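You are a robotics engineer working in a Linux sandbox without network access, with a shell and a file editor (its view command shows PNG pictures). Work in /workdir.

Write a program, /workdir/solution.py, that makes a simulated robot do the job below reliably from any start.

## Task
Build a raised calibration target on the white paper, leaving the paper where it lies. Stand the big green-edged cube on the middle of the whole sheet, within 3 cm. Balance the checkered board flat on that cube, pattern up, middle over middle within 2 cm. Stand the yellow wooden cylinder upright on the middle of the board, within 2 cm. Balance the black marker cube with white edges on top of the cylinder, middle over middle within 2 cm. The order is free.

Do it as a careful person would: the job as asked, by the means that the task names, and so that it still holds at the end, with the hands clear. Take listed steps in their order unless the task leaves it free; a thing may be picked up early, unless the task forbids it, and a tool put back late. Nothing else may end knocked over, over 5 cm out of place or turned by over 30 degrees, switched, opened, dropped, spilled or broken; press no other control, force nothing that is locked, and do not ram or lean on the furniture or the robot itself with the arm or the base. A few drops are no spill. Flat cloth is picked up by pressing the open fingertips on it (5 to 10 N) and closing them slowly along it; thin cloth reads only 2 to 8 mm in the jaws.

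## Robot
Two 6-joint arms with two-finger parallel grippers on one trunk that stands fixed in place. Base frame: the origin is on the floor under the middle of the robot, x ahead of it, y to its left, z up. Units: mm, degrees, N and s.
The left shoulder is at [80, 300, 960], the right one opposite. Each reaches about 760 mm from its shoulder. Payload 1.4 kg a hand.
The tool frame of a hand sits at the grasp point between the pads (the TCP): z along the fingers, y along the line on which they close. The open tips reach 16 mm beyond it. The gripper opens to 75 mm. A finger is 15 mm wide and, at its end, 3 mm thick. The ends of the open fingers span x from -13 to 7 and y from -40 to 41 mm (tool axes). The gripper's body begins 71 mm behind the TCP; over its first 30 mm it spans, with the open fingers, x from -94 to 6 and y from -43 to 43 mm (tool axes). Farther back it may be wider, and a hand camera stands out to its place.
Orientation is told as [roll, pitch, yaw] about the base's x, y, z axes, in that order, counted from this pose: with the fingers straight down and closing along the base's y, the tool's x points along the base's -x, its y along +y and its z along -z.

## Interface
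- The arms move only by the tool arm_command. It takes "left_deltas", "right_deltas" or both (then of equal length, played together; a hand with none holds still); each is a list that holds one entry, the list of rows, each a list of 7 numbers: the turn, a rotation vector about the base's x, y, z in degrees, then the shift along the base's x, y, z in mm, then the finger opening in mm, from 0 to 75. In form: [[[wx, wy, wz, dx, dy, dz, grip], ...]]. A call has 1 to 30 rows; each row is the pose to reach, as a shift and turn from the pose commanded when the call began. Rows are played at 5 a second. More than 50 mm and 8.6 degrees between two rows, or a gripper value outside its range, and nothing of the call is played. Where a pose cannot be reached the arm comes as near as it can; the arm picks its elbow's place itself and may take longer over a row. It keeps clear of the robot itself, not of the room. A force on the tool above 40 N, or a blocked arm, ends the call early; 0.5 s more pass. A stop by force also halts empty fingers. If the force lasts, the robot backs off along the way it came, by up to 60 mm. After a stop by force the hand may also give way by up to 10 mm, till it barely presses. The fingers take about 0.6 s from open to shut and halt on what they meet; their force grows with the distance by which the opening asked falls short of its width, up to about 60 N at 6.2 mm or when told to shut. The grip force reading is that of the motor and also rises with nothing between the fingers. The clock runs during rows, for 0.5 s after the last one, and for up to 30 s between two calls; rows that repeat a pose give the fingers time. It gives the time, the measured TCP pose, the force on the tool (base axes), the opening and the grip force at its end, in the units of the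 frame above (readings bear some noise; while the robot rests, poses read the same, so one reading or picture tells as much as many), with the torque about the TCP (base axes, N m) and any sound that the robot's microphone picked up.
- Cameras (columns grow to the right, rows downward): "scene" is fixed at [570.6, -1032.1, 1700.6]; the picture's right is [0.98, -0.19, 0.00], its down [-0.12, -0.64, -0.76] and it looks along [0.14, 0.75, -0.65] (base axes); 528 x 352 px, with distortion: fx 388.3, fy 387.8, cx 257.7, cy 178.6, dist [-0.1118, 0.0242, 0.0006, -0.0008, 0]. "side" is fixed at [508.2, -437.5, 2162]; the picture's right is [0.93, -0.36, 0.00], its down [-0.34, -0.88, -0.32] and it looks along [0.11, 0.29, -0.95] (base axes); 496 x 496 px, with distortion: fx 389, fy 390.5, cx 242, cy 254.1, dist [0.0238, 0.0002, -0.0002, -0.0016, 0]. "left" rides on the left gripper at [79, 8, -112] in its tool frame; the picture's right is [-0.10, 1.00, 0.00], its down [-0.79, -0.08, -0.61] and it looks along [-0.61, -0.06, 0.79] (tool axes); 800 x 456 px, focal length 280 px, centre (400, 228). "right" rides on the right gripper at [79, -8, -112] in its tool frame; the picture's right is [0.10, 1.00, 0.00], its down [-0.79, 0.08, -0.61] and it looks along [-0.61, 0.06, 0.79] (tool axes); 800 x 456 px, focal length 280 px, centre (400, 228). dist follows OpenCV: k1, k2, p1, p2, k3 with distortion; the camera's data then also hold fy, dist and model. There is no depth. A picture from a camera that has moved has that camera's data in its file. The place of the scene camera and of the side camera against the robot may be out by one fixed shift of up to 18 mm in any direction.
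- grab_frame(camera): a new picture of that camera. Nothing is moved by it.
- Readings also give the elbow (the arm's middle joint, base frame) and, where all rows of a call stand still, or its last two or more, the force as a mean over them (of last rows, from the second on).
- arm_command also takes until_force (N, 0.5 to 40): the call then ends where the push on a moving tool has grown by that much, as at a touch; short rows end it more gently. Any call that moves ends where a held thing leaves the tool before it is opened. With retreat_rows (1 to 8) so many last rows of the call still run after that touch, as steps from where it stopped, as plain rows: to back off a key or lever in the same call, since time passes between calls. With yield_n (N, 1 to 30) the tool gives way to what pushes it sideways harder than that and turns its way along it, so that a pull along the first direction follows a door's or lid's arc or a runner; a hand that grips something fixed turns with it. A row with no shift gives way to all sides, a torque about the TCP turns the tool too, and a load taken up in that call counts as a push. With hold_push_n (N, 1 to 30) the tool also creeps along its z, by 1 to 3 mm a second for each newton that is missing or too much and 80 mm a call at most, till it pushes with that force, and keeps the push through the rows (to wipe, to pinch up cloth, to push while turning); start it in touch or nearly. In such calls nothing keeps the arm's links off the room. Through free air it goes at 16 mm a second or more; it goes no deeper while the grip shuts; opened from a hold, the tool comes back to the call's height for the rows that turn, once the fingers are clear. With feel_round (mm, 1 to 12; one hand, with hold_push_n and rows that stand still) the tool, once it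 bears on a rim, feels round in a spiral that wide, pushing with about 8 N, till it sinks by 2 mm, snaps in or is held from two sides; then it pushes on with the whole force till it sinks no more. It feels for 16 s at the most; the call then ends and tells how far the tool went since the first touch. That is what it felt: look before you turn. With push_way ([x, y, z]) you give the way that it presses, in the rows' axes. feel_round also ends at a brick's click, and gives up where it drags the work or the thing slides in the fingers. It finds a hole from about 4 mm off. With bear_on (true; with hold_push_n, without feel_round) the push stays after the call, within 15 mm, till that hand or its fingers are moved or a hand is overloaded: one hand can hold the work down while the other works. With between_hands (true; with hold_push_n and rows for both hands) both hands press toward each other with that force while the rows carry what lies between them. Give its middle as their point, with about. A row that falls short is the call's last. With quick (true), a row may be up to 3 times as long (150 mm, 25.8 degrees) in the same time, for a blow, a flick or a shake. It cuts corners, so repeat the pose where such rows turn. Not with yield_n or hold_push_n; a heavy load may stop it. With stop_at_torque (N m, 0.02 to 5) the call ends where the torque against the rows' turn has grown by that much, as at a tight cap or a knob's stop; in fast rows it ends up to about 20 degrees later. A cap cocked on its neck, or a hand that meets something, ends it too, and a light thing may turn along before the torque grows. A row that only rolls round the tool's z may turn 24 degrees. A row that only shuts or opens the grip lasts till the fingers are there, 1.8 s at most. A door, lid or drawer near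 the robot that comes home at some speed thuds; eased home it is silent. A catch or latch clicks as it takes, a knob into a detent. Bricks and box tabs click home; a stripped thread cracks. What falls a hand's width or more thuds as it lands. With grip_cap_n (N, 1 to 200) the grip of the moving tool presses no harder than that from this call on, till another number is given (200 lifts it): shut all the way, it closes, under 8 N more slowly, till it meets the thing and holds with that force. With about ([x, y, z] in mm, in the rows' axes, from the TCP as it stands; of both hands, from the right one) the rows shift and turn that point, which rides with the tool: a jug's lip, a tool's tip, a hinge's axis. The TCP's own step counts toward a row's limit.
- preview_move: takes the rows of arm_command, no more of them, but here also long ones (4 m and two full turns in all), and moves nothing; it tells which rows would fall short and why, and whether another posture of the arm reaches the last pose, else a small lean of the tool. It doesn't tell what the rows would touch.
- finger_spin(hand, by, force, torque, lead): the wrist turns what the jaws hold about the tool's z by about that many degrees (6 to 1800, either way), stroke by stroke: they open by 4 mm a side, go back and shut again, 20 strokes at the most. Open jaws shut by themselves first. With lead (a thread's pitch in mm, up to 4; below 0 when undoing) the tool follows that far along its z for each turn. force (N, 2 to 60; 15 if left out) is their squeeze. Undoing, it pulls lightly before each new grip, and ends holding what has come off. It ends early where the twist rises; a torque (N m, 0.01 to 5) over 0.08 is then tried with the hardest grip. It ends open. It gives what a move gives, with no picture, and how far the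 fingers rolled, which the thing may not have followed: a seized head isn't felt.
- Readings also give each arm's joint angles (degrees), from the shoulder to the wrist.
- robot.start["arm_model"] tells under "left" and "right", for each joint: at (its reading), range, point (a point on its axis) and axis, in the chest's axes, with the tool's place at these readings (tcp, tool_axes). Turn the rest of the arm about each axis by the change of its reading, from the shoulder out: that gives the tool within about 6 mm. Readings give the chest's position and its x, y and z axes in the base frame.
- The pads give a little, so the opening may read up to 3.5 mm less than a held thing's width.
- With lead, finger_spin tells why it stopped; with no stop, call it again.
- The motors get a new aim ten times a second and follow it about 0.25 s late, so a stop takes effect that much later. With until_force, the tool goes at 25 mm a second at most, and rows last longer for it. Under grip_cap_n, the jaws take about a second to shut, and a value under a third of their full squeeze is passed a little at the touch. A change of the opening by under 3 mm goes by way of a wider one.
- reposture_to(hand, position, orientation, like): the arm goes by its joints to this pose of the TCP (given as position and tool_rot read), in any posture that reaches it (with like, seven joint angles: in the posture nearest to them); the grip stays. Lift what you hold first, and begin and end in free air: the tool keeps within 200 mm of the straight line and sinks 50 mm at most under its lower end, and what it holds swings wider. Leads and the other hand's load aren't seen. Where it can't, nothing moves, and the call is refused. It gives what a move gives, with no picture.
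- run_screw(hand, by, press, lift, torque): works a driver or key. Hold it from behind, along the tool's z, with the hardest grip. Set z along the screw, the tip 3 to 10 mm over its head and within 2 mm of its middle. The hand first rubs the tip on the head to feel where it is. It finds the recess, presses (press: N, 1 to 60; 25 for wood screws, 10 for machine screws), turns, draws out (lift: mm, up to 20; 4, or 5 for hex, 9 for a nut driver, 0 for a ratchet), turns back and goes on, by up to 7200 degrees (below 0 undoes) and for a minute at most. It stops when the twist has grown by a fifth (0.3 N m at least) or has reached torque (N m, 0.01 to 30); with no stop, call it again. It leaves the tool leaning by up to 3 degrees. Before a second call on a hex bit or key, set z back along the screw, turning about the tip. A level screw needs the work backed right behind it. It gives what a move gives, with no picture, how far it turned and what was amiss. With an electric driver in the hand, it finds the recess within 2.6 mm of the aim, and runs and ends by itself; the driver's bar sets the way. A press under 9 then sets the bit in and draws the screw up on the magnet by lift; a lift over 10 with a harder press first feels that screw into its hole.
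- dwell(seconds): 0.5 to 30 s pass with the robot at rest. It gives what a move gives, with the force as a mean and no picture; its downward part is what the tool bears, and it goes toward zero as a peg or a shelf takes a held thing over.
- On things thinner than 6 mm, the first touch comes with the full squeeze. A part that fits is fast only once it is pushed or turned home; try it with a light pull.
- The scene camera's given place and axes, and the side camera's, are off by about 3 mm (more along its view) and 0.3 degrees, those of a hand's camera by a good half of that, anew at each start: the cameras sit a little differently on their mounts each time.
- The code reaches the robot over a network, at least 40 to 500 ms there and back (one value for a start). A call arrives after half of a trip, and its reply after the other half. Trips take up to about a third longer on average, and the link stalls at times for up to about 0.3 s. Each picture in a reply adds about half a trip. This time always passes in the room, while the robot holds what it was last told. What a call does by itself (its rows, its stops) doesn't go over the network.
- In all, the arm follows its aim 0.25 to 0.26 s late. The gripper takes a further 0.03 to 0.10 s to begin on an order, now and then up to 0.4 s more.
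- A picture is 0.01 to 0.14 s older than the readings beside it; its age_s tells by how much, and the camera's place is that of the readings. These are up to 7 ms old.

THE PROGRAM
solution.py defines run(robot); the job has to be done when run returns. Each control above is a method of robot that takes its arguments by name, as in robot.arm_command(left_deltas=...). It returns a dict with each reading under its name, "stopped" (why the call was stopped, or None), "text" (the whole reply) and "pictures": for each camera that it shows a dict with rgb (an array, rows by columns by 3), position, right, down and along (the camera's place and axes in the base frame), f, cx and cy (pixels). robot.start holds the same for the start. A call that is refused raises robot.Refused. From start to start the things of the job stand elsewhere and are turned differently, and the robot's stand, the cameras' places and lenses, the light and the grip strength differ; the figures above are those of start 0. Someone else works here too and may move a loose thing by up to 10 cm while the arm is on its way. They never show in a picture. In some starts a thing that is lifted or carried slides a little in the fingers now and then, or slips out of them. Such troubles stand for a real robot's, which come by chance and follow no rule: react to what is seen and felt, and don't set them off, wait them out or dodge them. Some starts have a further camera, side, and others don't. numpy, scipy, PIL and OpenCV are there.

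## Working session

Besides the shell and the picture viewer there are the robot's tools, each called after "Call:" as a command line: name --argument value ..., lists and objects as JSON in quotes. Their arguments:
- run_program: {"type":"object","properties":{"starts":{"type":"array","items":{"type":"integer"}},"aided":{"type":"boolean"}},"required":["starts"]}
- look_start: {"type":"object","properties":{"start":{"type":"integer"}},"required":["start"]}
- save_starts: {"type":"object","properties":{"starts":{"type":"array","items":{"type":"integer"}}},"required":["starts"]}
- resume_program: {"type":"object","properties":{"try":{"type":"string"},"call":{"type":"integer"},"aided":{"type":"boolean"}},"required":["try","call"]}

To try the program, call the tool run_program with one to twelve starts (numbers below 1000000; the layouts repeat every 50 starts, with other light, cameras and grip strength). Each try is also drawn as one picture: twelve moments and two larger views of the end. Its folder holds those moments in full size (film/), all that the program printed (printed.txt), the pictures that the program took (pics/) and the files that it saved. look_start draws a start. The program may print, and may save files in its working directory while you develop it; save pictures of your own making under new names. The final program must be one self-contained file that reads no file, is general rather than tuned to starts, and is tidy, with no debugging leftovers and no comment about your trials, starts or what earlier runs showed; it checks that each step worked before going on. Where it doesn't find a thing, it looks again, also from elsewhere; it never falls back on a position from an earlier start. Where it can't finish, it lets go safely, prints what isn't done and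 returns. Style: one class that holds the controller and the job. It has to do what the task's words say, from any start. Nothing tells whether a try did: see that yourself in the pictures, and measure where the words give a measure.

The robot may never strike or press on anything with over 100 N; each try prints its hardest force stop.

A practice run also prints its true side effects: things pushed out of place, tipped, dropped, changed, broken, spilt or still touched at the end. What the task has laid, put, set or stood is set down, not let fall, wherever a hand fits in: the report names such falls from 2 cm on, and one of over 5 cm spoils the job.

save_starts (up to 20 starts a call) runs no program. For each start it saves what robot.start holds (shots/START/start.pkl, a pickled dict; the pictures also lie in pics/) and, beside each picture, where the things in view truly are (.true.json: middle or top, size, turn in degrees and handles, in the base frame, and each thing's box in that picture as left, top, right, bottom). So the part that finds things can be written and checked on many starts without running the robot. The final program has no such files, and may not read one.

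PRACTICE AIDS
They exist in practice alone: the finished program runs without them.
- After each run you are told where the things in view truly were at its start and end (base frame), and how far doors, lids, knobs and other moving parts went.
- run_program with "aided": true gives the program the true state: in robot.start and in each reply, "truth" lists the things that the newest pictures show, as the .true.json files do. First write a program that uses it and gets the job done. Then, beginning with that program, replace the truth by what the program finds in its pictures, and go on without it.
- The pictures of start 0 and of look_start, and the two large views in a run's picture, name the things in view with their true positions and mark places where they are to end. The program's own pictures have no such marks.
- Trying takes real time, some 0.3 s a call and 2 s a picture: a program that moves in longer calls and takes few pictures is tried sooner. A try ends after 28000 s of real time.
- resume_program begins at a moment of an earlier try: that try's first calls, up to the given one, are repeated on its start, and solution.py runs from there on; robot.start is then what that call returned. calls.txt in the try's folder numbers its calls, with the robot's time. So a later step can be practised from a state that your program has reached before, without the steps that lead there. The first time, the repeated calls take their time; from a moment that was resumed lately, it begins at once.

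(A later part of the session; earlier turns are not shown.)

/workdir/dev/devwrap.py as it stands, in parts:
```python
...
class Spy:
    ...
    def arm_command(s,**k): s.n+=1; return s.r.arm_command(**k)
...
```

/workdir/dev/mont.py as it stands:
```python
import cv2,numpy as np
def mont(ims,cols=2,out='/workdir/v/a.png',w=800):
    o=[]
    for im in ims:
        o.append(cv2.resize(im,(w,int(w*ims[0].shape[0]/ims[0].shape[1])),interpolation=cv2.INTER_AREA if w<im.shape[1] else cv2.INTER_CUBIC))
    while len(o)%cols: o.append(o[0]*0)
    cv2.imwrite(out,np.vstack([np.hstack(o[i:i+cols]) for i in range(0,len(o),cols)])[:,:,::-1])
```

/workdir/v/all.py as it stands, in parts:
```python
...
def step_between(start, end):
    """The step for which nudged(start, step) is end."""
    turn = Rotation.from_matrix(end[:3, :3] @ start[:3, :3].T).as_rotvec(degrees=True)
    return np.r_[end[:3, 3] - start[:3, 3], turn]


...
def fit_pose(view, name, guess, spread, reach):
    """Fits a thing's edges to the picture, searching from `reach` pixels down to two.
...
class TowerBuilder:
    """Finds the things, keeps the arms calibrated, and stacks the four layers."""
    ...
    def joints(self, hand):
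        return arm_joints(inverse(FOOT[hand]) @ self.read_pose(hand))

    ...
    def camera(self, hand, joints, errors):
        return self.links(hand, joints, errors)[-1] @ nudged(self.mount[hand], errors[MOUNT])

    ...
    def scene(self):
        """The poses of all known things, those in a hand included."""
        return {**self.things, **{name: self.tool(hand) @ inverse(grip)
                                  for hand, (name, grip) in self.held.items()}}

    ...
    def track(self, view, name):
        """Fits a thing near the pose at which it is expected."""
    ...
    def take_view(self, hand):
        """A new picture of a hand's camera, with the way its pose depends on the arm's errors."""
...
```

```bash
cd /workdir; sed -n 24,72p runs/009_start7/printed.txt | cut -c1-260; echo; sed -n 137,218p runs/009_start2/printed.txt | cut -c1-220 | grep -v "^left_\|^right_\|^chest"
```

```text
[24 56s] PLAN green direct left ease 1.03 pitch 59 heading -29 offsets [inf inf inf inf] grip [ 0.  0. 13.]
[25 60s]    travel r miss [-0.8 -0.1  0.1  0.1 -0.1  0.3] F [ 2. -2.  2.] w 75.1 at [ 302. -503. 1028.] el 105
[26 62s]    fingers l 75.0 75.0 0.0
[27 66s]    travel l miss [0.6 1.  0.2 0.2 0.2 0.6] F [-0.  0.  2.] w 75.0 at [504. 307. 933.] el 121
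[28 66s] look9 l  pap[-9.  -3.1  0.4] gre[-8.3 -2.1 -0. ] mar[-8.6 -2.4 -0.1]
[29 69s]    glide l miss [-1.5  1.1 -2.6 -0.2  0.4  0. ] F [-4. -0.  1.] w 75.0 at [512. 302. 928.] el 120
[30 72s]    glide l miss [ 0.5 -1.4  0.1  0.2  0.1  0. ] F [-3. -0.  1.] w 75.0 at [550. 281. 903.] el 114
[31 72s] look10 l  gre[-8.3 -2.1 -0. ] mar[-8.6 -2.5 -0. ]
[32 75s]    fingers l 0 59.5 59.6
[33 78s]    glide l miss [-0.4  0.1 -2.3 -0.1 -0.1  0. ] F [-0. -0. -4.] w 59.5 at [552. 280. 935.] el 112
[34 82s]    travel l miss [ 0.3 -0.6 -0.4 -0.1 -0.4  0.2] F [-7.  2. -3.] w 59.5 at [711. 119. 933.] el 36
[35 82s] look11 l  pap[-8.8 -3.1  0.4] gre[-8.8 -2.6  1.1]t2/1 cyl[-7.  -5.9 -0.1] grip[ 2.1 -0.7 -1.9  1.  -2.3 -0.1]
[36 86s]    glide l miss [-0.9  1.1 -7.2  0.3  0.5  0.1] F [-8.  3. -2.] w 59.5 at [714. 118. 914.] el 40
[37 88s]    glide l miss [ 0.7 -0.6  3.8 -0.4 -0.5  0.2] F [-2.  1. -3.] w 59.5 at [714. 118. 914.] el 39
[38 90s]    glide l miss [-0.5  0.1  0.9 -0.1  0.3 -0.2] F [ 0. -0. -0.] w 59.5 at [714. 118. 914.] el 38
[39 90s] look12 l  pap[-8.7 -3.1  0.4] gre[-9.4 -2.3  1.8]t1/3 cyl[-6.6 -6.6 -0.2] blu[-8.4 -4.4 -0.1] grip[-0.5  0.1 -0.6 -0.2 -1.8 -0.2]
[40 94s]    glide l miss [ 1.9  0.1  4.4 -0.1 -0.7  0.1] F [-17.   4.  -2.] w 59.5 at [715. 118. 902.] el 34
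[41 96s]    unload l miss [ 2.7 -2.2  3.2 -0.4 -1.  -0.2] F [-7.  3.  0.] w 59.5 at [715. 118. 902.] el 35
[42 99s] TROUBLE time_s: 98.9
left_position: [726.9, 114.7, 914.3]
left_tool_rot: [3.5, -59.0, -34.3]
left_ft_force: [-0.5, -0.3, -0.5]
left_mean force: [-0.72, 0.24, 0.09]
left_ft_torque: [-0.05, -0.03, 0.02]
left_gripper_width: 60.1
left_grip_force: 14.7
left_joint angles: [12.7, 66.3, 0.0, 35.0, 20.9, 75.1, -11.3]
left_elbow: [317.8, 240.2, 1063.7]
left hand out of reach, approached as far as the arm can: row 1 (row 1: the arm is stretched; short by 0.0 mm and 3.0 degrees)
right_position: [307.7, -509.7, 1035.8]
right_tool_rot: [0.1, -35.0, -39.9]
right_ft_force: [1.8, -0.6, 0.2]
right_mean force: [1.67, -0.83, 0.85]
right_ft_torque: [0.03, 0.04, -0.02]
right_gripper_width: 75.1
right_grip_force: 0.0
right_joint angles: [-40.4, -10.2, 0.0, 105.2, 49.9, 89.6, -0.4]
right_elbow: [42.2, -282.4, 1221.7]
left joints allow a turn about the tool's z of: [100.0, -130.0]
chest position: [-0.1, -0.1, 960.0]
chest axes: [[1.0, 0.0, 0.0], [0.0, 1.0, 0.0], [0.0, 0.0, 1.0]]
Setback: the left hand stopped (left hand out of reach, approached as far as the arm can).
[43 101s]    glide l miss [ -4.1  -0.5 -25.7  -0.1  -0.5  -0.1] F [-1.  1. -1.] w 74.7 at [719. 117. 926.] el 42
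[44 104s]    travel l miss [ -3.5   1.1 -17.1  -0.2  -1.3  -0.1] F [-4.  1. -2.] w 74.7 at [715. 118. 933.] el 39
Setback: the green cube has left the fingers.
[45 108s]    glide l miss [ -9.9   0.5 -23.7   0.3   1.1   0. ] F [ 7. -2.  0.] w 74.7 at [690. 132. 962.] el 56
[46 111s]    travel l miss [ -8.3  -1.  -24.    0.3   0.4   0.1] F [ 0. -0. -2.] w 74.7 at [638. 180. 977.] el 54
[47 111s] look13 l  pap[-8.3 -2.4  0.4] gre[-8.9 -1.3  0.7] mar[-8.3 -1.9 -0.1] cyl[-6.4 -6.3 -0.2] edge 471.0
[47 111s] PLAN board pull right ease 1.04 pitch 33 heading 0 offsets [9.6 inf inf inf] grip 

[127 253s] PLAN cylinder direct right ease 1.07 pitch 55 heading -39 offsets [1.5 0.6 inf inf] grip [0. 0. 8.]
[129 261s]    travel l miss [ 0.6 -0.6 -1.3  0.1  0.2 -0.1] F [ 1.  0. -1.] w 51.8 at [ 304.  512. 1037.] el 105
[130 262s]    fingers r 75.0 74.9 0.0
[131 266s]    travel r miss [-0.4  2.6  6.1  0.5 -0.1  0.3] F [3. 2. 1.] w 74.9 at [ 611. -145.  936.] el 51
[132 266s] look38 r  pap[-5.9  2.4  0.5] cyl[-3.8  0.2 -0.4] blu[-4.3 -0.7  0. ]
[133 268s]    glide r miss [-1.5  0.6 -6.6 -0.1  0.2 -0.1] F [-5. -2.  0.] w 74.9 at [ 617. -151.  931.] el 54
[134 270s]    glide r miss [-0.7 -1.4  0.5 -0.3  0.2 -0. ] F [-4. -1. -2.] w 74.9 at [ 617. -151.  931.] el 53
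[135 272s]    glide r miss [-0.7 -0.9 -0.9 -0.2  0.2 -0.2] F [-7. -3. -0.] w 74.9 at [ 649. -178.  903.] el 50
[136 272s] look39 r  pap[-5.9  2.3  0.4] cyl[-3.8  0.  -0.4] blu[-4.9 -0.9  0.1]
[137 275s]    fingers r 0 34.4 53.1
[138 278s]    glide r miss [-0.3 -0.3 -1.6 -0.2  0.3  0.1] F [-3. -1.  0.] w 34.2 at [ 650. -178.  932.] el 43
[139 282s] TROUBLE time_s: 281.5
right joints allow a turn about the tool's z of: [100.0, -10.0]
stopped in row 15 (right hand): the held thing left the tool; the commanded pose is now the measured one
Setback: the right hand stopped (stopped in row 15 (right hand): the held thing left the tool; the commanded pose is now the measured one).
[140 283s]    fingers r 50.0 49.9 0.1
[141 286s]    travel r miss [ 0.8 -3.   1.6  0.   0.3 -0.1] F [5. 5. 4.] w 49.9 at [ 475.   -2. 1007.] el 49
[142 286s] look40 r  boa[-14.5  -6.6 -17.2] cyl[-21.   -1.7  -0.2]t89/90 blu[-21.9  -0.2  -0.1]
[143 290s]    travel r miss [ 0.2 -1.2 -4.8 -0.3  0.3 -0.1] F [4. 2. 1.] w 49.9 at [ 512.  -35. 1020.] el 65
[144 290s] look41 r  pap[-5.9  2.1  0.4] boa[-4.7  1.2  0.3] gre[-4.6  1.3  0.2] mar[-4.6  1.9  0.1]
[144 290s] PLAN cylinder direct right ease 0.70 pitch 10 heading 73 offsets [1.5 1.2 inf inf] grip [-7.9  0.  13.4]
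[145 294s]    fingers r 75.0 74.9 0.1
[146 299s]    travel r miss [ 0.9 -0.3 -1.9  0.1  0.1  0.1] F [-7.  1. -2.] w 74.9 at [ 548. -238.  945.] el 51
[147 299s] look42 r  cyl[-6.   1.2 -0. ]t89/90 edge 374.0
[147 299s] PLAN cylinder direct right ease 0.77 pitch 6 heading 65 offsets [1.5 1.2 inf inf] grip [-8.   0.  12.8]
[148 301s]    fingers r 75.0 74.9 0.1
[149 303s]    travel r miss [ 0.7 -0.8 -2.4  0.4  0.3 -0.2] F [ 2. -1.  1.] w 74.9 at [ 563. -231.  946.] el 42
[150 303s] look43 r  cyl[-5.7  2.2 -0.1]t89/90
[151 305s]    glide r miss [ 0.6 -0.4 -4.8 -0.1  0.5 -0.1] F [ 7. -1.  0.] w 74.9 at [ 564. -229.  936.] el 45
[152 307s]    glide r miss [ 0.2  0.6 -1.5  0.1 -0.1  0.3] F [4. 0. 0.] w 74.9 at [ 564. -229.  936.] el 46
[153 310s]    glide r miss [ 1.2 -0.1 -1.9  0.  -0.1  0.5] F [ 0. -0.  1.] w 74.9 at [ 566. -224.  886.] el 56
[154 310s] look44 r  cyl[-5.8  2.5 -0.1]t89/90
[155 313s]    fingers r 0 34.5 52.6
[156 315s]    glide r miss [ 0.4  0.4 -1.6  0.  -0.   0.1] F [-8. -0. -2.] w 34.5 at [ 566. -224.  914.] el 49
[158 326s]    travel r miss [ 2.4 -2.3 -1.8 -0.1  0.1 -0.4] F [0. 0. 0.] w 34.5 at [ 626.   15. 1016.] el 66
[159 326s] look45 r  grip[0. 0. 0. 0. 0. 0.]
[160 331s]    travel l miss [ 2.  -1.6 -4.2  0.2  0.6 -0.3] F [-1.  2. -0.] w 51.8 at [ 488.   40. 1113.] el 48
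[161 331s] look46 l  pap[-5.9  2.1  0.5] boa[-4.8  1.2  0.3] cyl[ 5.  -1.2 -5.3]t7/3 blu[-4.6 -0.4 -0.1] grip[  7.8 -10.5  -3.5   0.7  -3.7  -6.2]
[162 334s]    glide r miss [ 1.6 -2.1 -3.9 -0.3 -0.3 -0.5] F [-8. -2. -1.] w 34.5 at [ 620.   22. 1005.] el 50
[163 336s]    glide r miss [ 0.1  0.4 -0.5 -0.1 -0.1  0.1] F [-8. -2. -2.] w 34.5 at [ 620.   22. 1005.] el 49
[164 336s] look47 r  grip[0. 0. 0. 0. 0. 0.]
[165 338s]    travel l miss [ 2.7 -0.8 -2.8  0.7 -0.1 -0.3] F [ 3. -1.  3.] w 51.8 at [ 392.  218. 1169.] el 71
[166 338s] look48 l  pap[-5.9  2.1  0.5] boa[-4.9  1.3  0.2] mar[-4.6  1.9  0.1] cyl[ 4.7 -7.9 -5.6]t4/6 grip[ 1.  -0.8 -7.5  0.8  3.9 -2.4] edge 373.1
[167 341s]    glide r miss [ 0.4 -1.  -2.9 -0.1  0.6  0.1] F [1. 0. 0.] w 34.5 at [ 621.   28. 1005.] el 53
[168 343s]    glide r miss [ 0.   0.2 -4.8 -0.1  0.3  0. ] F [ 1.  1. -0.] w 34.5 at [ 621.   28. 1005.] el 53
[169 345s]    glide r miss [ 0.9 -0.8 -3.7 -0.2  0.2 -0.4] F [ 1.  1. -2.] w 34.5 at [ 621.   28. 1005.] el 53
[170 346s]    glide r miss [ 0.4  0.3  7.3  0.2 -0.8 -0.1] F [ 2.  0. -2.] w 34.5 at [ 621.   28. 1005.] el 53
[171 346s] look49 r  grip[0. 0. 0. 0. 0. 0.]
[172 350s]    travel l miss [ 2.1  0.4 -3.7  0.4  0.1  0.1] F [-3.  1.  0.] w 51.8 at [ 561.  109. 1049.] el 78
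[173 350s] look50 l  pap[-5.9  2.1  0.5] boa[-5.   1.2  0.3] cyl[-0.6 -6.6 -1. ]t5/9 grip[-4.1  6.  -0.6 -0.9 -1.7  6. ] edge 374.5
[174 352s]    glide r miss [ 0.1 -2.1 -1.3 -0.2  0.   0.1] F [-6. -2.  0.] w 34.5 at [ 625.   28. 1000.] el 53
[175 352s] look51 r  grip[0. 0. 0. 0. 0. 0.]
[176 354s]    travel l miss [ 2.3 -0.1 -6.4  0.3  0.3 -0.4] F [-0.  0. -3.] w 51.8 at [ 547.   80. 1056.] el 75
[177 354s] look52 l  pap[-5.9  2.   0.5] boa[-5.   1.1  0.2] cyl[ 3.4 -5.3 -3.4]t2/3 blu[-6.  -0.5 -0.1] grip[ 2.3 -3.3  1.4  0.3  0.8 -2.3]
[178 357s]    glide r miss [ 1.6 -0.2 -4.  -0.2 -0.  -0.3] F [ 7.  2. -0.] w 34.5 at [ 622.   27. 1003.] el 54
[179 358s]    glide r miss [-0.8 -0.4 -1.8 -0.2  0.4 -0.2] F [ 9.  2. -1.] w 34.5 at [ 622.   27. 1003.] el 54
[180 361s]    glide r miss [ 0.3  0.2 -1.8  0.1 -0.1  0.2] F [2. 0. 1.] w 34.5 at [622.  27. 991.] el 55
[181 363s]    unload r miss [ 0.3  0.6 -1.   0.1 -0.3  0.1] F [4. 1. 0.] w 34.5 at [622.  27. 991.] el 56
[182 365s]    fingers r 75.0 74.4 0.1
[183 368s]    glide r miss [ 2.2 -0.6 -4.2 -0.1 -0.2 -0.3] F [ 6.  3. -0.] w 74.4 at [612. -32. 994.] el 67
[184 368s] look53 r  gre[-4.5  1.4  0.2] mar[-4.7  1.9  0.1]
[185 373s]    travel r miss [ 0.7 -1.7 -3.3 -0.2  0.3 -0.2] F [3. 2. 4.] w 74.4 at [ 435.  -78. 1117.] el 77
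[186 373s] look54 r  pap[-5.8  1.   0.5] boa[-6.1  0.2  0.3] gre[-4.4  1.4  0.2] cyl[-2.9  1.7  0.3] edge 375.0
[186 373s] PLAN cylinder direct right ease 1.14 pitch 67 heading 31 offsets [ 1.5  0.9 14.5  inf] grip [ 0.  0. 20.]
```

```bash
cd /workdir; sed -n 57,73p runs/009_start1/printed.txt | cut -c1-200; cd dev; python - <<'E'
exec(open('load.py').read())
for k in range(15,30):
    d=pickle.load(open(f'/workdir/runs/009_start1/look{k}.pkl','rb')); T=d['truth']
    print(k,T.get('paper',{}).get('centre'),{a:b for a,b in T.get('green',{}).items() if a not in('box','name','size')})
ims=[cv2.imread(f'/workdir/runs/009_start1/look{k}.jpg')[:,:,::-1] for k in (17,18,24,25)]
mont(ims)
L=pickle.load(open('/workdir/runs/009_start7/moves.pkl','rb'))
for m in L:
    if 33<m['n']<44: print(m['n'],'goal',m['path'][-1],'aim',m['a'],'read',m['q'],'sag',m['sag'])
E
```

```text
[53 120s]    fingers l 0 59.5 59.5
[54 123s]    glide l miss [-1.4  1.2 -2.9  0.   0.2  0.2] F [ 0. -0. -4.] w 59.5 at [429. 274. 922.] el 128
[55 128s]    travel l miss [-0.2  1.3  0.4 -0.2 -0.1  0. ] F [-8.  6. -2.] w 59.5 at [627. -24. 923.] el 37
[56 128s] look17 l  pap[-2.3  5.3  0.3] boa[-0.6  3.3  0.1] gre[-2.4  5.7  1. ] cyl[ 0.6  4.6 -0.2] blu[ 2.6  3.3 -0. ] grip[-1.1  0.2 -1.4  0.  -2.1  0.3]
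[57 130s]    glide l miss [-0.3 -1.4 -2.4 -0.1  0.2  0. ] F [-7.  4. -4.] w 59.5 at [628. -25. 901.] el 31
[58 132s]    glide l miss [-1.   2.8 -3.2  0.3  0.6  0.3] F [ 2. -1. -2.] w 59.5 at [628. -25. 901.] el 32
[59 134s]    glide l miss [-0.5 -0.1 -5.2  0.1  0.2 -0.1] F [ 3. -1. -1.] w 59.5 at [628. -25. 901.] el 33
[60 136s]    glide l miss [ 1.6 -0.7  7.2 -0.6 -0.7  0.2] F [-5.  3. -2.] w 59.5 at [628. -25. 901.] el 32
[61 136s] look18 l  pap[-2.2  5.3  0.3] boa[-0.4  3.2  0.1] gre[-2.1  5.7  1.2]t1/1 cyl[ 0.8  4.4 -0.2] blu[2.7 3.1 0. ] grip[-0.1  0.  -0.3 -0.  -0.3 -0. ]
Setback: the green cube cannot be set down as it is held.
[62 140s]    glide l miss [ -7.    4.1 -29.4   1.8   3.1   0. ] F [-2.  1. -3.] w 59.5 at [628. -27. 927.] el 24
Setback: the green cube cannot be set down as it is held.
[63 143s]    glide l miss [-10.2   7.8 -21.2   1.8   3.   -0. ] F [-1.  0.  0.] w 59.5 at [621. -22. 918.] el 18
Setback: the green cube cannot be set down as it is held.
[64 146s]    glide l miss [-14.3   7.9 -20.6   1.8   2.9  -0. ] F [-5.  4.  0.] w 59.5 at [611. -15. 917.] el 23
[65 152s]    travel l miss [-0.3 -0.3  0.5  0.  -0.1 -0.1] F [ 3. -1. -0.] w 59.5 at [424. 275. 920.] el 133
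[66 152s] look19 l  pap[-2.9  6.2  0.3] gre[-5.9  4.3  0.9]t0/2 mar[-3.5  3.7  0. ] cyl[ 0.9  4.4 -0.2] grip[ 0.   0.1 -0.2 -0.3 -0.5 -0.2]
15 [630.0, -30.0, 860.0] {'centre': [435.0, 270.0, 890.0], 'yaw': 30.0, 'tilt': 0, 'foot_top_z': [860.0, 920.0]}
16 [630.0, -30.0, 860.0] {'centre': [435.0, 270.0, 890.0], 'yaw': 30.0, 'tilt': 0, 'foot_top_z': [860.0, 920.0]}
17 [630.0, -30.0, 860.0] {'centre': [630.0, -26.0, 919.0], 'yaw': -32.0, 'tilt': 0, 'foot_top_z': [889.0, 949.0]}
18 [630.0, -30.0, 860.0] {'centre': [630.0, -32.0, 906.0], 'yaw': -32.0, 'tilt': 1, 'foot_top_z': [876.0, 937.0]}
19 [616.0, -18.0, 860.0] {'centre': [430.0, 269.0, 921.0], 'yaw': -1.0, 'tilt': 2, 'foot_top_z': [890.0, 952.0]}
20 [616.0, -18.0, 860.0] {'centre': [430.0, 271.0, 900.0], 'yaw': 0.0, 'tilt': 2, 'foot_top_z': [869.0, 932.0]}
21 [616.0, -18.0, 860.0] {'centre': [429.0, 272.0, 898.0], 'yaw': 29.0, 'tilt': 3, 'foot_top_z': [867.0, 930.0]}
22 [616.0, -18.0, 860.0] {'centre': [432.0, 271.0, 890.0], 'yaw': 29.0, 'tilt': 0, 'foot_top_z': [860.0, 920.0]}
23 [616.0, -18.0, 860.0] {'centre': [432.0, 271.0, 890.0], 'yaw': 29.0, 'tilt': 0, 'foot_top_z': [860.0, 920.0]}
24 [616.0, -18.0, 860.0] {'centre': [432.0, 271.0, 890.0], 'yaw': 29.0, 'tilt': 0, 'foot_top_z': [860.0, 920.0]}
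25 [616.0, -18.0, 860.0] {'centre': [616.0, -12.0, 916.0], 'yaw': -72.0, 'tilt': 1, 'foot_top_z': [886.0, 946.0]}
26 [616.0, -18.0, 860.0] {'centre': [615.0, -17.0, 896.0], 'yaw': -64.0, 'tilt': 4, 'foot_top_z': [864.0, 928.0]}
27 [616.0, -18.0, 860.0] {'centre': [615.0, -18.0, 898.0], 'yaw': -56.0, 'tilt': 4, 'foot_top_z': [866.0, 930.0]}
28 [616.0, -18.0, 860.0] {'centre': [616.0, -19.0, 890.0], 'yaw': -56.0, 'tilt': 0, 'foot_top_z': [860.0, 920.0]}
29 [616.0, -18.0, 860.0] {'centre': [616.0, -19.0, 890.0], 'yaw': -56.0, 'tilt': 0, 'foot_top_z': [860.0, 920.0]}
34 goal [-10.6  64.   35.1  23.  -24.7 -16. ] aim [-10.8  64.1  34.4  21.9 -24.8 -15.8] read [-10.7  63.4  36.6  21.6 -24.5 -15.9] sag [ 0.  -0.7 -0.4 -1.4 -0.2 -0. ]
36 goal [-12.6  63.3  39.3  19.2 -14.9 -11. ] aim [-12.8  64.1  39.2  17.5 -14.8 -10.7] read [-12.6  63.5  40.1  18.8 -14.8 -11.1] sag [ 0.  -0.7 -0.4 -1.4 -0.1 -0. ]
37 goal [-12.6  63.3  39.3  19.2 -14.9 -11. ] aim [-12.8  62.1  38.4  18.1 -15.2 -10.6] read [-12.6  62.9  39.8  18.6 -14.9 -10.6] sag [ 0.  -0.7 -0.4 -1.4 -0.1 -0. ]
38 goal [-12.6  63.3  39.3  19.2 -14.9 -11. ] aim [-12.7  63.5  37.9  18.7 -15.2 -11.3] read [-12.6  63.5  38.7  19.9 -15.2 -11. ] sag [ 0.  -0.7 -0.4 -1.4 -0.1 -0. ]
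40 goal [-12.7  66.3  35.   22.3 -14.8 -11.5] aim [-12.8  66.5  34.2  21.2 -14.7 -11.8] read [-12.7  66.2  34.7  22.1 -14.7 -11.5] sag [ 0.  -0.7 -0.4 -1.4 -0.1 -0. ]
41 goal [-12.7  66.3  35.   22.3 -14.8 -11.5] aim [-12.9  67.2  35.3  22.8 -15.  -11.6] read [-12.8  66.2  35.3  21.  -15.  -11.3] sag [-0.  0.  0.  0. -0. -0.]
43 goal [-12.6  67.2  28.8  26.2 -15.  -11.4] aim [-12.6  67.3  28.1  25.1 -15.2 -11.4] read [-12.8  63.4  42.4  15.8 -15.  -11.3] sag [ 0.  -0.7 -0.4 -1.4 -0.1 -0. ]
```

View /workdir/v/a.png

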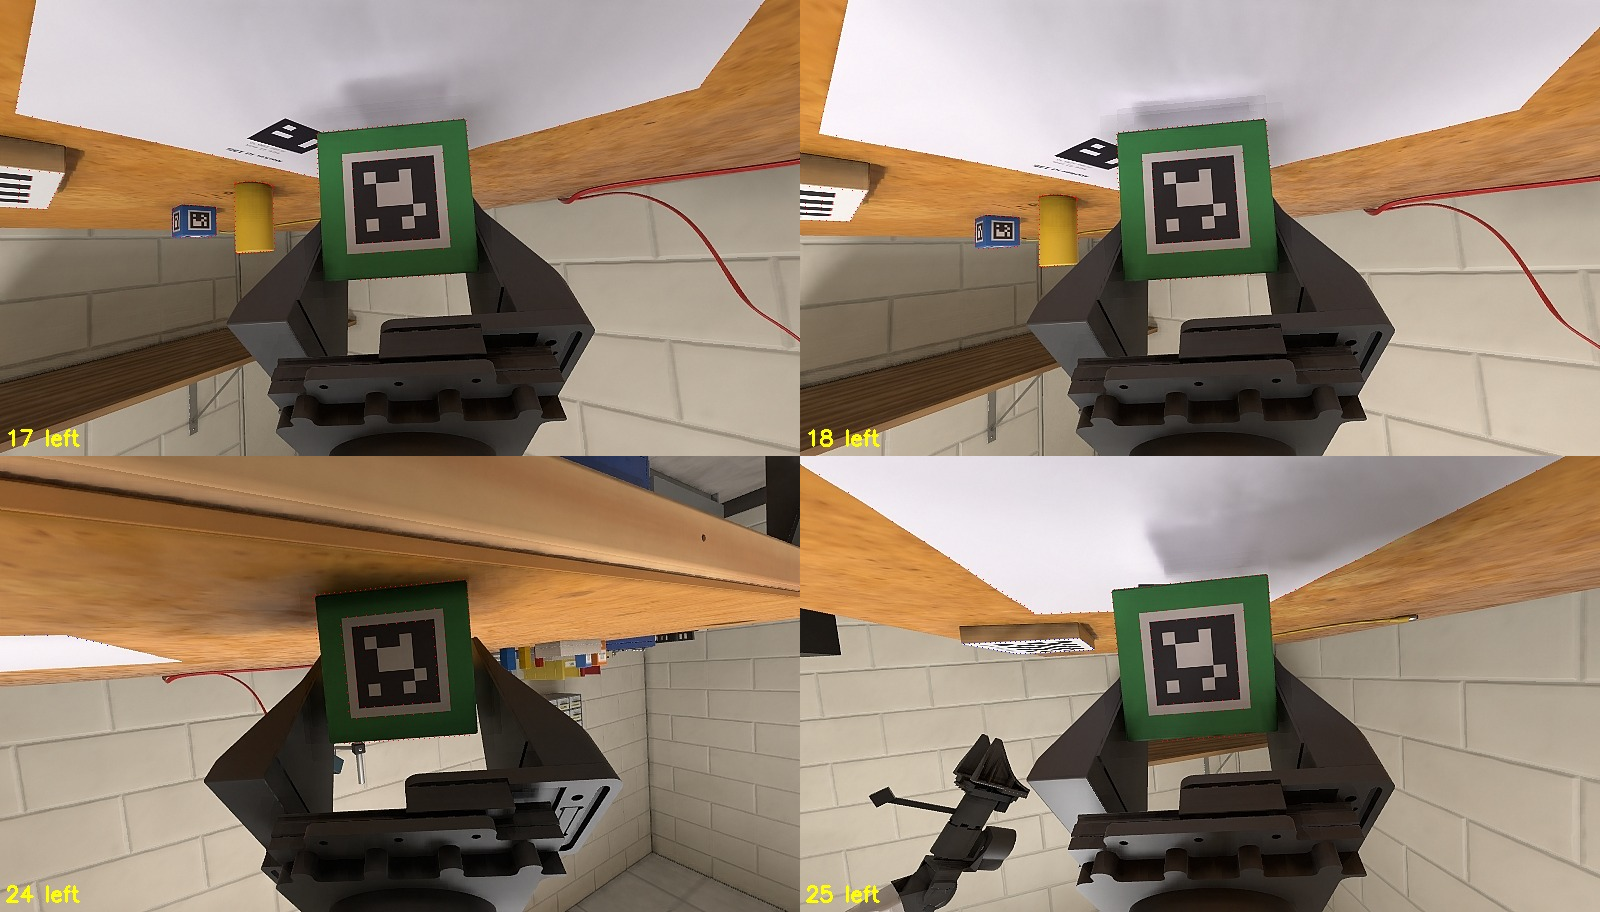

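```bash
cd /workdir; sed -n 38,46p runs/009_start7/calls.txt | cut -c1-250; cat > /workdir/solution.py <<'E'
import numpy as np
def run(robot):
    def show(r): print({k:r[k] for k in r if k.startswith('left') and ('pos' in k or 'rot' in k or 'joint a' in k or 'reach' in k or 'width' in k)}, r['stopped'])
    show(robot.start)
    def pv(row):
        r=robot.preview_move(left_deltas=[[row]]); print(row, r['text'][:400].replace('\n',' | '))
    pv([0,0,0,0,0,0,0]); pv([0,0,0,0,0,0,58])
    for dx in (3,6,10,15,25): pv([0,0,0,dx,0,0,0])
    for dz in (10,20,30): pv([0,0,0,0,0,dz,0])
    show(robot.arm_command(left_deltas=[[[0,0,0,0,0,0,0]]*2]))
    pv([0,0,0,0,0,0,0])
    show(robot.arm_command(left_deltas=[[[0,0,0,0,0,0,58],[0,0,0,0,0,0,64],[0,0,0,0,0,0,75]]]))
    show(robot.arm_command(left_deltas=[[[0,0,0,0,0,0,75]]*2]))
    show(robot.arm_command(left_deltas=[[[0,0,0,-20,10,20,75],[0,0,0,-40,20,40,75],[0,0,0,-60,30,60,75],[0,0,0,-60,30,60,75]]]))
    for k in range(8):
        r=robot.arm_command(left_deltas=[[[0,0,0,4,-1,0,75],[0,0,0,8,-2,0,75],[0,0,0,8,-2,0,75],[0,0,0,8,-2,0,75]]]); show(r)
    show(robot.arm_command(left_deltas=[[[0,0,0,-32,8,0,75],[0,0,0,-64,16,0,75],[0,0,0,-64,16,0,75]]]))
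E
cd dev; python - <<'E'
exec(open('load.py').read())
class R: pass
def restore(f):
    d=pickle.load(open(f,'rb')); b=TowerBuilder.__new__(TowerBuilder); b.__dict__.update(d['state']); r=R(); r.grab_frame=lambda camera:{'pictures':{camera:d['pic']}}; b.robot=r
    return b,d
for k in (9,10,11,16,17,24,25,26):
    b,d=restore(f'/workdir/runs/009_start1/look{k}.pkl'); h=d['hand']; v=b.take_view(h); v['pose']=b.camera(h,b.joints(h),b.errors[h]); v['things']=b.scene()
    p=v['things']['green']; f=b.track(v,'green'); g=fit_pose(v,'green',f['pose'],np.eye(6)*400,4)
    loc=lambda q:v['pose'][:3,:3].T@step_between(p,q)[3:]
    print(k,'track',step_between(p,f['pose']),'free',step_between(p,g['pose']),'cam-frame rot',loc(g['pose']),'sd',np.sqrt(np.diag(np.linalg.inv(g['information']))),'%.2f'%g['share'])
E
```

```text
38 90.3 s arm_command
39 90.7 s grab_frame
40 93.7 s arm_command
41 96.5 s arm_command
42 98.9 s arm_command
43 101.3 s arm_command
44 104.2 s arm_command
45 108.3 s arm_command
46 110.8 s arm_commandTraceback (most recent call last):
  File "<stdin>", line 7, in <module>
  File "<stdin>", line 4, in restore
FileNotFoundError: [Errno 2] No such file or directory: '/workdir/runs/009_start1/look9.pkl'
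```

Call:
resume_program --try "009_start7" --call 41

```text
start 7: the program ran to its end; ended at 124 s after 24 calls; force stops 0; side effects: test cube was let fall 4 cm into its place; picture: runs/010_start7/film.png
truly, at the start (base frame, mm): test cube middle [558.0, 283.0, 890.0], turned -120.0 degrees; workbench top top [864.0, 70.0, 860.0], turned -90.0 degrees; calibration board middle [583.0, -249.0, 869.0], turned -90.0 degrees; wooden cylinder middle [737.0, -51.0, 895.0], turned -26.0 degrees; marker cube middle [566.0, 170.0, 885.0], turned -40.0 degrees; test cube middle [775.0, -250.0, 880.0], turned -90.0 degrees; paper sheet middle [730.0, 120.0, 860.0], its own corners [[627.0, 263.0, 860.0], [617.0, -16.0, 861.0], [833.0, -23.0, 860.0], [843.0, 256.0, 861.0]], 100% lying open
truly, at the end (base frame, mm): test cube middle [739.0, 112.0, 890.0], turned -114.0 degrees; workbench top top [864.0, 70.0, 860.0], turned -90.0 degrees; calibration board middle [583.0, -249.0, 869.0], turned -90.0 degrees; wooden cylinder middle [737.0, -51.0, 895.0], turned -26.0 degrees; marker cube middle [564.0, 170.0, 885.0], turned -37.0 degrees; paper sheet middle [731.0, 119.0, 860.0], its own corners [[615.0, 252.0, 860.0], [631.0, -27.0, 861.0], [847.0, -14.0, 860.0], [830.0, 265.0, 861.0]], 100% lying open; test cube middle [775.0, -250.0, 880.0], turned -90.0 degrees
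] every row is in reach
{'left_position': [725.9, 114.0, 913.4], 'left_tool_rot': [3.3, -58.7, -34.2], 'left_gripper_width': 59.3, 'left_joint angles': [12.7, 66.3, 0.0, 34.9, 21.2, 75.0, -11.3]} None
[0, 0, 0, 0, 0, 0, 0] every row is in reach
{'left_position': [727.0, 114.8, 914.4], 'left_tool_rot': [3.5, -58.9, -34.2], 'left_gripper_width': 60.1, 'left_joint angles': [12.7, 66.3, 0.0, 34.9, 21.0, 75.1, -11.3], 'left hand out of reach, approached as far as the arm can': 'row 1 (row 1: the arm is stretched; short by 0.0 mm and 3.0 degrees)'} None
{'left_position': [727.3, 115.2, 914.6], 'left_tool_rot': [3.7, -59.0, -34.3], 'left_gripper_width': 75.1, 'left_joint angles': [12.7, 66.3, 0.0, 34.9, 20.9, 75.2, -11.3]} None
{'left_position': [660.3, 143.7, 950.8], 'left_tool_rot': [2.9, -58.3, -33.4], 'left_gripper_width': 75.1, 'left_joint angles': [11.2, 41.8, 0.0, 71.3, 10.1, 74.0, -12.0]} None
{'left_position': [667.9, 141.7, 965.3], 'left_tool_rot': [4.2, -59.9, -34.6], 'left_gripper_width': 75.1, 'left_joint angles': [11.2, 42.2, 0.0, 68.6, 10.6, 74.0, -12.0]} None
{'left_position': [675.1, 140.8, 960.7], 'left_tool_rot': [3.8, -59.4, -34.2], 'left_gripper_width': 75.1, 'left_joint angles': [11.2, 44.6, 0.0, 65.0, 12.3, 74.0, -12.0]} None
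{'left_position': [683.4, 138.5, 961.7], 'left_tool_rot': [3.9, -59.5, -34.4], 'left_gripper_width': 75.1, 'left_joint angles': [11.2, 46.9, 0.0, 60.8, 14.0, 74.0, -12.0]} None
{'left_position': [691.3, 136.2, 961.4], 'left_tool_rot': [3.9, -59.6, -34.4], 'left_gripper_width': 75.1, 'left_joint angles': [11.3, 49.4, 0.0, 56.5, 15.8, 74.0, -12.0]} None
{'left_position': [699.4, 134.6, 961.3], 'left_tool_rot': [3.9, -59.6, -34.5], 'left_gripper_width': 75.1, 'left_joint angles': [11.3, 52.2, 0.0, 51.4, 18.1, 74.0, -12.0]} None
{'left_position': [707.5, 131.9, 962.0], 'left_tool_rot': [4.0, -59.6, -34.5], 'left_gripper_width': 75.1, 'left_joint angles': [11.4, 55.4, 0.0, 45.5, 20.8, 74.0, -11.9]} None
{'left_position': [715.9, 130.0, 963.4], 'left_tool_rot': [4.0, -59.7, -34.6], 'left_gripper_width': 75.1, 'left_joint angles': [11.4, 59.4, 0.0, 37.7, 24.5, 74.0, -11.9]} None
{'left_position': [724.0, 129.0, 961.2], 'left_tool_rot': [3.8, -59.4, -34.4], 'left_gripper_width': 75.1, 'left_joint angles': [11.3, 65.2, 0.0, 26.7, 30.0, 74.0, -12.0]} None
{'left_position': [662.5, 143.5, 958.8], 'left_tool_rot': [3.7, -59.3, -34.1], 'left_gripper_width': 75.1, 'left_joint angles': [11.1, 41.3, 0.0, 71.0, 9.7, 74.0, -12.0]} None
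```

```bash
cd /workdir; sed -n 108,158p runs/009_start7/printed.txt | cut -c1-170 | grep -v "look" | tail -32; cd dev; cat >> load.py <<'E'
class R: pass
def restore(f,k=None):
    if k is not None: f=f'/workdir/runs/{f}/look{k:02d}.pkl'
    d=pickle.load(open(f,'rb')); b=TowerBuilder.__new__(TowerBuilder); b.__dict__.update(d['state']); r=R(); r.grab_frame=lambda camera:{'pictures':{camera:d['pic']}}; b.robot=r
    return b,d
def viewof(b,d):
    h=d['hand']; v=b.take_view(h); v['pose']=b.camera(h,b.joints(h),b.errors[h]); v['things']=b.scene(); return v
E
python - <<'E'
exec(open('load.py').read())
for k in (9,10,11,16,17,24,25,26):
    b,d=restore('009_start1',k); v=viewof(b,d)
    p=v['things']['green']; f=b.track(v,'green'); g=fit_pose(v,'green',f['pose'],np.eye(6)*400,4)
    loc=lambda q:v['pose'][:3,:3].T@step_between(p,q)[3:]
    print(k,'track',step_between(p,f['pose']),'free',step_between(p,g['pose']),'cam-frame rot',loc(g['pose']),'sd',np.sqrt(np.diag(np.linalg.inv(g['information']))),'%.2f'%g['share'])
E
```

```text
[89 225s]    glide l miss [-1.9 -2.3 -9.1 -0.7 -0.5  0.1] F [ 2. -4. -2.] w 51.6 at [ 450. -194.  869.] el 97
[90 227s]    glide l miss [-0.2  0.1 -5.9 -0.6 -0.7  0.2] F [ 2. -2. -3.] w 51.6 at [ 450. -194.  869.] el 98
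[91 229s]    glide l miss [ 1.3  0.2 -4.1 -1.1 -0.6 -0.2] F [ 1. -1. -2.] w 51.6 at [ 450. -194.  869.] el 97
[92 232s]    fingers l 0 17.5 60.1
[93 236s]    glide l miss [-0.7  0.9 -6.6 -0.9 -0.6  0.2] F [ 3. -4. -4.] w 17.5 at [ 457. -201.  935.] el 98
[94 241s]    travel l miss [ -8.6   0.6 -19.9  -0.1   0.2  -0.2] F [-3.  2. -1.] w 17.5 at [659.  83. 960.] el 52
[96 247s]    travel r miss [ 0.2 -0.8 -1.9 -0.2  0.2 -0.1] F [-3. -4. -4.] w 75.1 at [ 410.   31. 1126.] el 51
[98 250s]    glide l miss [-4.8  2.8 -8.  -0.2 -0.7  0.3] F [-2.  2.  1.] w 17.5 at [654.  77. 937.] el 52
[99 253s]    glide l miss [-4.3  2.9 -7.9 -0.7 -1.2  0.5] F [-7.  6.  2.] w 17.5 at [654.  77. 937.] el 52
[100 255s]    glide l miss [-3.2  1.7 -5.7 -1.6 -1.7  0. ] F [ 6. -3. -5.] w 17.5 at [654.  77. 937.] el 52
[101 257s]    glide l miss [-3.3  1.3 -7.3 -0.2 -1.  -0.4] F [-1.  1. -1.] w 17.5 at [654.  77. 937.] el 52
[103 261s]    travel r miss [-1.1 -0.1 -2.5 -0.3 -0.1 -0.2] F [-6. -2. -3.] w 75.1 at [ 524.   10. 1077.] el 46
[105 264s]    glide l miss [-4.1  1.4 -8.1 -0.7 -1.1  0. ] F [ 6. -2. -4.] w 17.5 at [653.  78. 939.] el 53
[106 266s]    glide l miss [-4.3  1.9 -7.6 -0.9 -0.9  0. ] F [ 0.  2. -2.] w 17.5 at [653.  78. 939.] el 54
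[107 268s]    glide l miss [-3.8  1.8 -9.2  0.1 -0.4  0.1] F [-6.  6.  1.] w 17.5 at [653.  78. 939.] el 53
[108 270s]    glide l miss [-3.7  2.3 -8.3 -0.7 -1.2  0.1] F [-0.  0. -2.] w 17.5 at [653.  78. 939.] el 53
[110 274s]    travel r miss [-0.  -1.8 -2.3 -0.1  0.1  0. ] F [4. 4. 4.] w 75.1 at [ 415.   32. 1117.] el 55
[112 277s]    glide l miss [-3.7  2.8 -7.7 -0.8 -0.8  0.2] F [-8.  4.  1.] w 17.5 at [655.  75. 937.] el 52
[113 279s]    glide l miss [-3.7  2.1 -7.4 -0.1 -0.7  0.1] F [-5.  4.  0.] w 17.5 at [655.  75. 937.] el 52
[114 281s]    glide l miss [-2.9  2.6 -7.9 -0.4 -0.7  0. ] F [-5.  4. -0.] w 17.5 at [655.  75. 937.] el 52
[115 284s]    glide l miss [-3.4  0.5 -7.2 -1.  -1.3 -0.2] F [-1.  1. -2.] w 17.5 at [655.  75. 937.] el 51
[117 287s]    travel r miss [ 0.  -0.8 -0.6 -0.1 -0.1 -0.3] F [-6. -4. -4.] w 75.1 at [ 524.    9. 1078.] el 45
[119 290s]    glide l miss [-3.   1.3 -8.3 -0.8 -0.9 -0.2] F [ 5. -4. -4.] w 17.5 at [653.  77. 940.] el 53
[120 292s]    glide l miss [-4.5  3.1 -8.2 -0.2 -0.6  0.3] F [-3.  2. -2.] w 17.5 at [653.  77. 940.] el 53
[121 294s]    glide l miss [-4.1  2.2 -9.6 -0.3 -0.3  0.2] F [-6.  4. -0.] w 17.5 at [653.  77. 940.] el 53
[122 297s]    glide l miss [-3.6  2.7 -9.8  0.  -0.1  0.2] F [-7.  5.  0.] w 17.5 at [653.  77. 940.] el 53
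[123 299s]    glide l miss [-2.5  2.9  0.6 -0.5 -1.2  0.3] F [-5.  4.  3.] w 17.5 at [653.  77. 928.] el 52
[124 302s]    unload l miss [-2.9 -0.6 -0.5 -1.  -2.   0. ] F [-6.  6.  5.] w 17.5 at [653.  77. 928.] el 51
[125 306s]    fingers l 52.0 51.7 0.1
[126 310s]    glide l miss [ -5.1   0.8 -15.6  -0.   -0.6  -0.3] F [ 6. -4. -1.] w 51.7 at [598.  49. 929.] el 66
[129 319s]    travel l miss [ -8.6  -0.5 -19.3  -0.2  -0.1  -0.1] F [-8.  0. -2.] w 51.7 at [ 604.  216. 1041.] el 54
[130 319s] PLAN cylinder relay right ease 1.04 pitch 63 heading 23 offsets [9.8 2.2 inf inf] grip [ 0.  0. 20.]
9 track [ 1.3 -0.7  0.3  0.2 -0.2 -0.2] free [ 1.3 -0.6  0.3  0.3 -0.2 -0.2] cam-frame rot [ 0.  -0.2  0.3] sd [0.3 0.3 0.2 0.3 0.3 0.4] 1.00
10 track [-0.4 -0.4  0.6 -0.2 -0.2 -1.1] free [-0.4 -0.3  0.9 -0.5 -0.6 -1.1] cam-frame rot [-0.8 -1.   0.1] sd [0.3 0.4 0.4 0.5 0.6 0.9] 1.00
11 track [-2.6  0.6 -0.3 -1.  -1.1 -0.3] free [-2.7  0.6 -0.3 -1.  -1.2 -0.3] cam-frame rot [-1.5 -0.3 -0.3] sd [0.3 0.4 0.5 0.4 0.9 0.8] 1.00
16 track [ 0.1  1.   0.5  0.  -0.2 -0.5] free [ 0.   1.   0.8  0.3 -0.8 -0.4] cam-frame rot [-0.9 -0.3 -0. ] sd [0.4 0.4 0.4 0.4 0.7 1. ] 1.00
17 track [-0.1  0.2  1.6 -0.9 -1.9 -0.2] free [-0.2  0.3  1.7 -1.  -2.  -0.2] cam-frame rot [-2.2  0.   0.4] sd [0.3 0.4 0.5 0.5 0.8 0.8] 1.00
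24 track [ 0.2  2.1  0.   0.2 -0.4 -0.1] free [ 0.   2.   1.1  1.2 -2.3  0. ] cam-frame rot [-2.6  0.2  0.1] sd [0.4 0.4 0.5 0.5 1.  1.1] 1.00
25 track [-0.9  2.3 -0.2 -3.3 -0.8 -0.5] free [-1.   2.3 -0.1 -3.5 -0.9 -0.6] cam-frame rot [-3.7 -0.3 -0.1] sd [0.4 0.3 0.5 1.1 0.4 0.9] 1.00
26 track [ 0.   0.1  0.2 -0.4 -0.2  0.1] free [ 0.   0.1  0.2 -0.5 -0.2  0.1] cam-frame rot [-0.5  0.2  0. ] sd [0.4 0.3 0.5 1.  0.5 0.9] 1.00
```

```bash
cd /workdir; sed -n 98,111p runs/009_start5/printed.txt | cut -c1-170; sed -n 145,158p runs/009_start1/printed.txt | cut -c1-170;  sed -n 24,36p runs/009_start5/printed.txt | cut -c1-170; sed -n 262,270p runs/009_start2/printed.txt | cut -c1-170; sed -n 178,230p runs/009_start1/printed.txt | grep look | cut -c1-170
```

```text
[92 184s] PLAN cylinder direct right ease 0.76 pitch 63 heading 15 offsets [3.8 0.6 inf inf] grip [-7.2  0.  15.5]
[94 192s]    travel l miss [-1.5  0.2 -2.4 -0.3  0.4  0.1] F [-1. -2. -3.] w 51.5 at [ 316.  505. 1033.] el 105
[95 192s]    fingers r 75.0 75.0 0.1
[96 196s]    travel r miss [-0.7  0.6  0.5 -0.1  0.  -0. ] F [-0. -0.  2.] w 75.0 at [ 706. -243.  937.] el 69
[97 196s] look27 r  pap[ 6.9 -0.4  0.6] cyl[ 8.8 -0.8  0.1]
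[98 198s]    glide r miss [-0.7 -0.3 -2.9 -0.2  0.  -0.1] F [-7. -1.  2.] w 75.0 at [ 716. -240.  932.] el 65
[99 201s]    glide r miss [-0.7 -0.7 -1.  -0.1  0.2 -0. ] F [-8. -1. -1.] w 75.0 at [ 759. -228.  911.] el 38
[100 201s] look28 r  pap[ 6.9 -0.4  0.6]
[101 206s]    travel l miss [-0.  -0.2 -1.6  0.1  0.1  0.2] F [-4.  3. -2.] w 51.5 at [ 514.  -48. 1081.] el 39
[102 206s] look29 l  pap[ 6.8 -0.4  0.6] boa[ 6.9 -1.1  0.3] blu[ 9.9 -4.1 -0. ]
Setback: the cylinder is not where it was.
[103 210s]    glide r miss [ 0.  -0.8 -1.3 -0.   0.4 -0.3] F [ 7.  1. -1.] w 75.0 at [ 706. -243.  936.] el 68
[104 212s]    travel l miss [-0.  -0.2 -1.4  0.1  0.1 -0.2] F [-0. -1.  2.] w 51.5 at [ 549.  -16. 1001.] el 42
[105 212s] look30 l  pap[ 6.7 -0.5  0.6] boa[ 7.  -0.9  0.2] cyl[ 8.8 -0.8  0.1] blu[ 9.9 -4.3 -0. ]
[135 310s] PLAN cylinder direct right ease 1.09 pitch 52 heading 48 offsets [1.4 0.6 inf inf] grip [0. 0. 8.]
[137 319s]    travel l miss [ 0.8  0.8 -0.6 -0.3 -0.1 -0.1] F [ 1. -0.  0.] w 51.6 at [ 302.  507. 1031.] el 104
[138 320s]    fingers r 75.0 74.9 0.1
[139 324s]    travel r miss [-0.8 -0.1 -4.4 -0.3  0.6 -0.5] F [-1. -0. -1.] w 74.9 at [ 634. -269.  940.] el 58
[140 324s] look40 r  pap[-2.7  5.6  0.6] gre[-2.7  5.2  0.5] cyl[-0.1  5.5 -0.2] blu[1.6 4.8 0. ]
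[141 327s]    glide r miss [ 1.5  0.4  2.6  0.1 -0.3  0. ] F [-4. -0.  0.] w 74.9 at [ 640. -263.  934.] el 56
[142 329s]    glide r miss [-1.   0.6 -1.1  0.   0.3  0. ] F [-8. -0. -1.] w 74.9 at [ 666. -234.  903.] el 49
[143 329s] look41 r  pap[-2.8  5.5  0.6] gre[-2.7  5.2  0.5]
[144 336s]    travel l miss [ 1.7 -0.5 -0.4 -0.2 -0.3  0.3] F [0. 0. 2.] w 51.6 at [ 498.  -96. 1039.] el 42
[145 336s] look42 l  pap[-2.7  5.5  0.6] boa[-3.5  5.5  0.5] blu[1.6 4.8 0. ] edge 380.0
Setback: the cylinder is not where it was.
[146 339s]    glide r miss [ 1.4 -0.7 -2.5 -0.1  0.2 -0.1] F [ 7. -0.  0.] w 74.9 at [ 634. -268.  939.] el 57
[147 342s]    travel l miss [-0.2 -1.1 -1.4 -0.3  0.1 -0.2] F [ 5. -4.  2.] w 51.6 at [ 499.   43. 1060.] el 56
[148 342s] look43 l  pap[-2.7  5.5  0.6] boa[-3.3  5.7  0.4] gre[-2.7  5.2  0.4] cyl[-0.2  5.3 -0.2]
[24 45s] PLAN green direct left ease 1.06 pitch 39 heading -70 offsets [inf inf inf inf] grip [0. 0. 3.]
[25 49s]    travel r miss [-1.6 -0.2  1.5 -0.4  0.2 -0.3] F [ 2. -1.  2.] w 75.0 at [ 308. -517. 1046.] el 104
[26 49s]    fingers l 75.0 74.9 0.1
[27 54s]    travel l miss [-1.1  1.8 -1.7  0.1  0.5  0. ] F [-5. -0. -1.] w 74.9 at [491. 226. 939.] el 87
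[28 54s] look9 l  pap[ 4.1 -1.1  0.4] gre[ 4.1 -0.4 -0.1] mar[ 3.9 -0.7 -0.1]
[29 56s]    glide l miss [-0.5 -1.2  1.  -0.1  0.2 -0.1] F [-1.  1.  1.] w 74.9 at [494. 220. 931.] el 88
[30 59s]    glide l miss [ 0.5 -0.9  0.4 -0.1  0.2 -0.2] F [0. 1. 2.] w 74.9 at [504. 190. 893.] el 91
[31 59s] look10 l  mar[ 3.8 -0.7 -0.1]
[32 64s]    travel r miss [-2.6 -0.7 -2.4 -0.4  0.4  0.2] F [-3. -5. -3.] w 75.0 at [ 412.  101. 1020.] el 56
[33 64s] look11 r  pap[ 4.  -0.8  0.4] mar[ 3.8 -0.5 -0.1] edge 332.7
Setback: the green cube is not where it was.
[34 67s]    glide l miss [-0.1  1.6 -2.2  0.2  0.2  0.2] F [ 4.  0. -1.] w 74.9 at [505. 189. 953.] el 81
[34 67s] PLAN green direct left ease 1.09 pitch 39 heading -70 offsets [inf inf inf inf] grip [ 0.  0. 13.]
[229 454s]    glide r miss [ 1.2 -0.   0.8 -0.1 -0.4 -0.1] F [ 4.  1. -1.] w 49.2 at [ 623.   20. 1045.] el 52
[230 454s] look65 r  boa[-4.9  0.5  0.5] cyl[-3.4  1.4  0.1] grip[0. 0. 0. 0. 0. 0.]
[231 456s]    travel l miss [ 0.5 -0.4 -7.8  0.6  1.1  0. ] F [-3.  2. -1.] w 51.8 at [ 478.   83. 1134.] el 74
[232 456s] look66 l  boa[-4.9  0.4  0.5] cyl[-3.2  0.5  0.2] grip[0. 0. 0. 0. 0. 0.]
[233 459s]    glide r miss [ 1.1 -0.8 -2.  -0.4 -0.2 -0.5] F [-6. -2. -2.] w 49.2 at [ 624.   20. 1045.] el 47
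[234 459s] look67 r  cyl[-2.5  0.6  0.1] grip[0. 0. 0. 0. 0. 0.]
[235 461s]    travel l miss [ 2.4 -0.7 -3.1  0.5  0.3 -0.7] F [ 4. -2.  2.] w 51.8 at [ 457.   46. 1112.] el 89
[236 461s] look68 l  boa[-4.8  0.5  0.5] mar[-4.5  1.2 -0.1]t3/4 cyl[ 14.6  -3.5 -16.3] blu[-4.7 -1.5 -0.1] grip[ 5.1  2.5  3.7 -0.1 -3.7  0.1]
Setback: the cylinder is not where it was.
[169 389s] look49 r  gre[-3.1  4.9  0.4] mar[-4.5  3.8  0.1]
[172 395s] look50 r  mar[-4.4  3.7  0.1]
[176 407s] look51 r  mar[-2.4  4.4  1.6]t0/1 cyl[0.3 8.4 0.3] grip[ 0.6  0.1 -1.  -0.   0.6 -0.1]
[178 410s] look52 r  mar[-1.8  4.2  1.8] cyl[0.2 8.4 0.3] grip[-0.  -0.  -0.   0.  -0.1  0.1]
[180 413s] look53 r  mar[-2.1  3.4  1.3] cyl[0.2 8.3 0.3] grip[-0.  -0.   0.1  0.   0.1 -0. ]
[182 416s] look54 r  mar[-2.2  4.6  1.1] cyl[0.1 8.4 0.3] grip[ 0.   0.  -0.1 -0.   0.   0. ]
[188 430s] look55 r  mar[-1.1  3.4  0.4] cyl[0.7 8.2 0.3]
[190 434s] look56 r  boa[-3.2  4.9  0.5] mar[-1.4  4.8  0.3] cyl[-12.4   3.8   0.4]
[194 447s] look57 l  mar[-2.1  4.5  0.4] cyl[-2.9  4.9  0.3] blu[ 1.3  3.7 -0. ]
[197 452s] look58 l  mar[-2.3  4.5  0.4] cyl[-1.6  3.9  0.2] blu[1.2 3.5 0. ]
[201 463s] look59 l  mar[-1.9  9.4  7.3] cyl[-1.4  4.1  0.2] grip[-5.   5.1  2.2 -0.3 -7.9  0.1]
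[203 467s] look60 l  mar[ 1.1 10.2  6.1]t0/8 cyl[-0.9  4.1  0.2] grip[-0.1  0.  -0.   0.2 -0.1  0. ]
[205 470s] look61 l  mar[1.1 9.4 5.2]t0/8 cyl[-0.7  4.1  0.2] grip[ 0.   0.1 -0.  -0.   0.  -0.1]
[212 486s] look62 l  boa[-3.1  4.7  0.6] cyl[-0.6  4.6  0. ]
[214 489s] look63 l  boa[-1.1  5.   0.6] mar[1.  4.9 0.1] cyl[1.8 4.7 0.1] blu[3.6 3.6 0. ]
```

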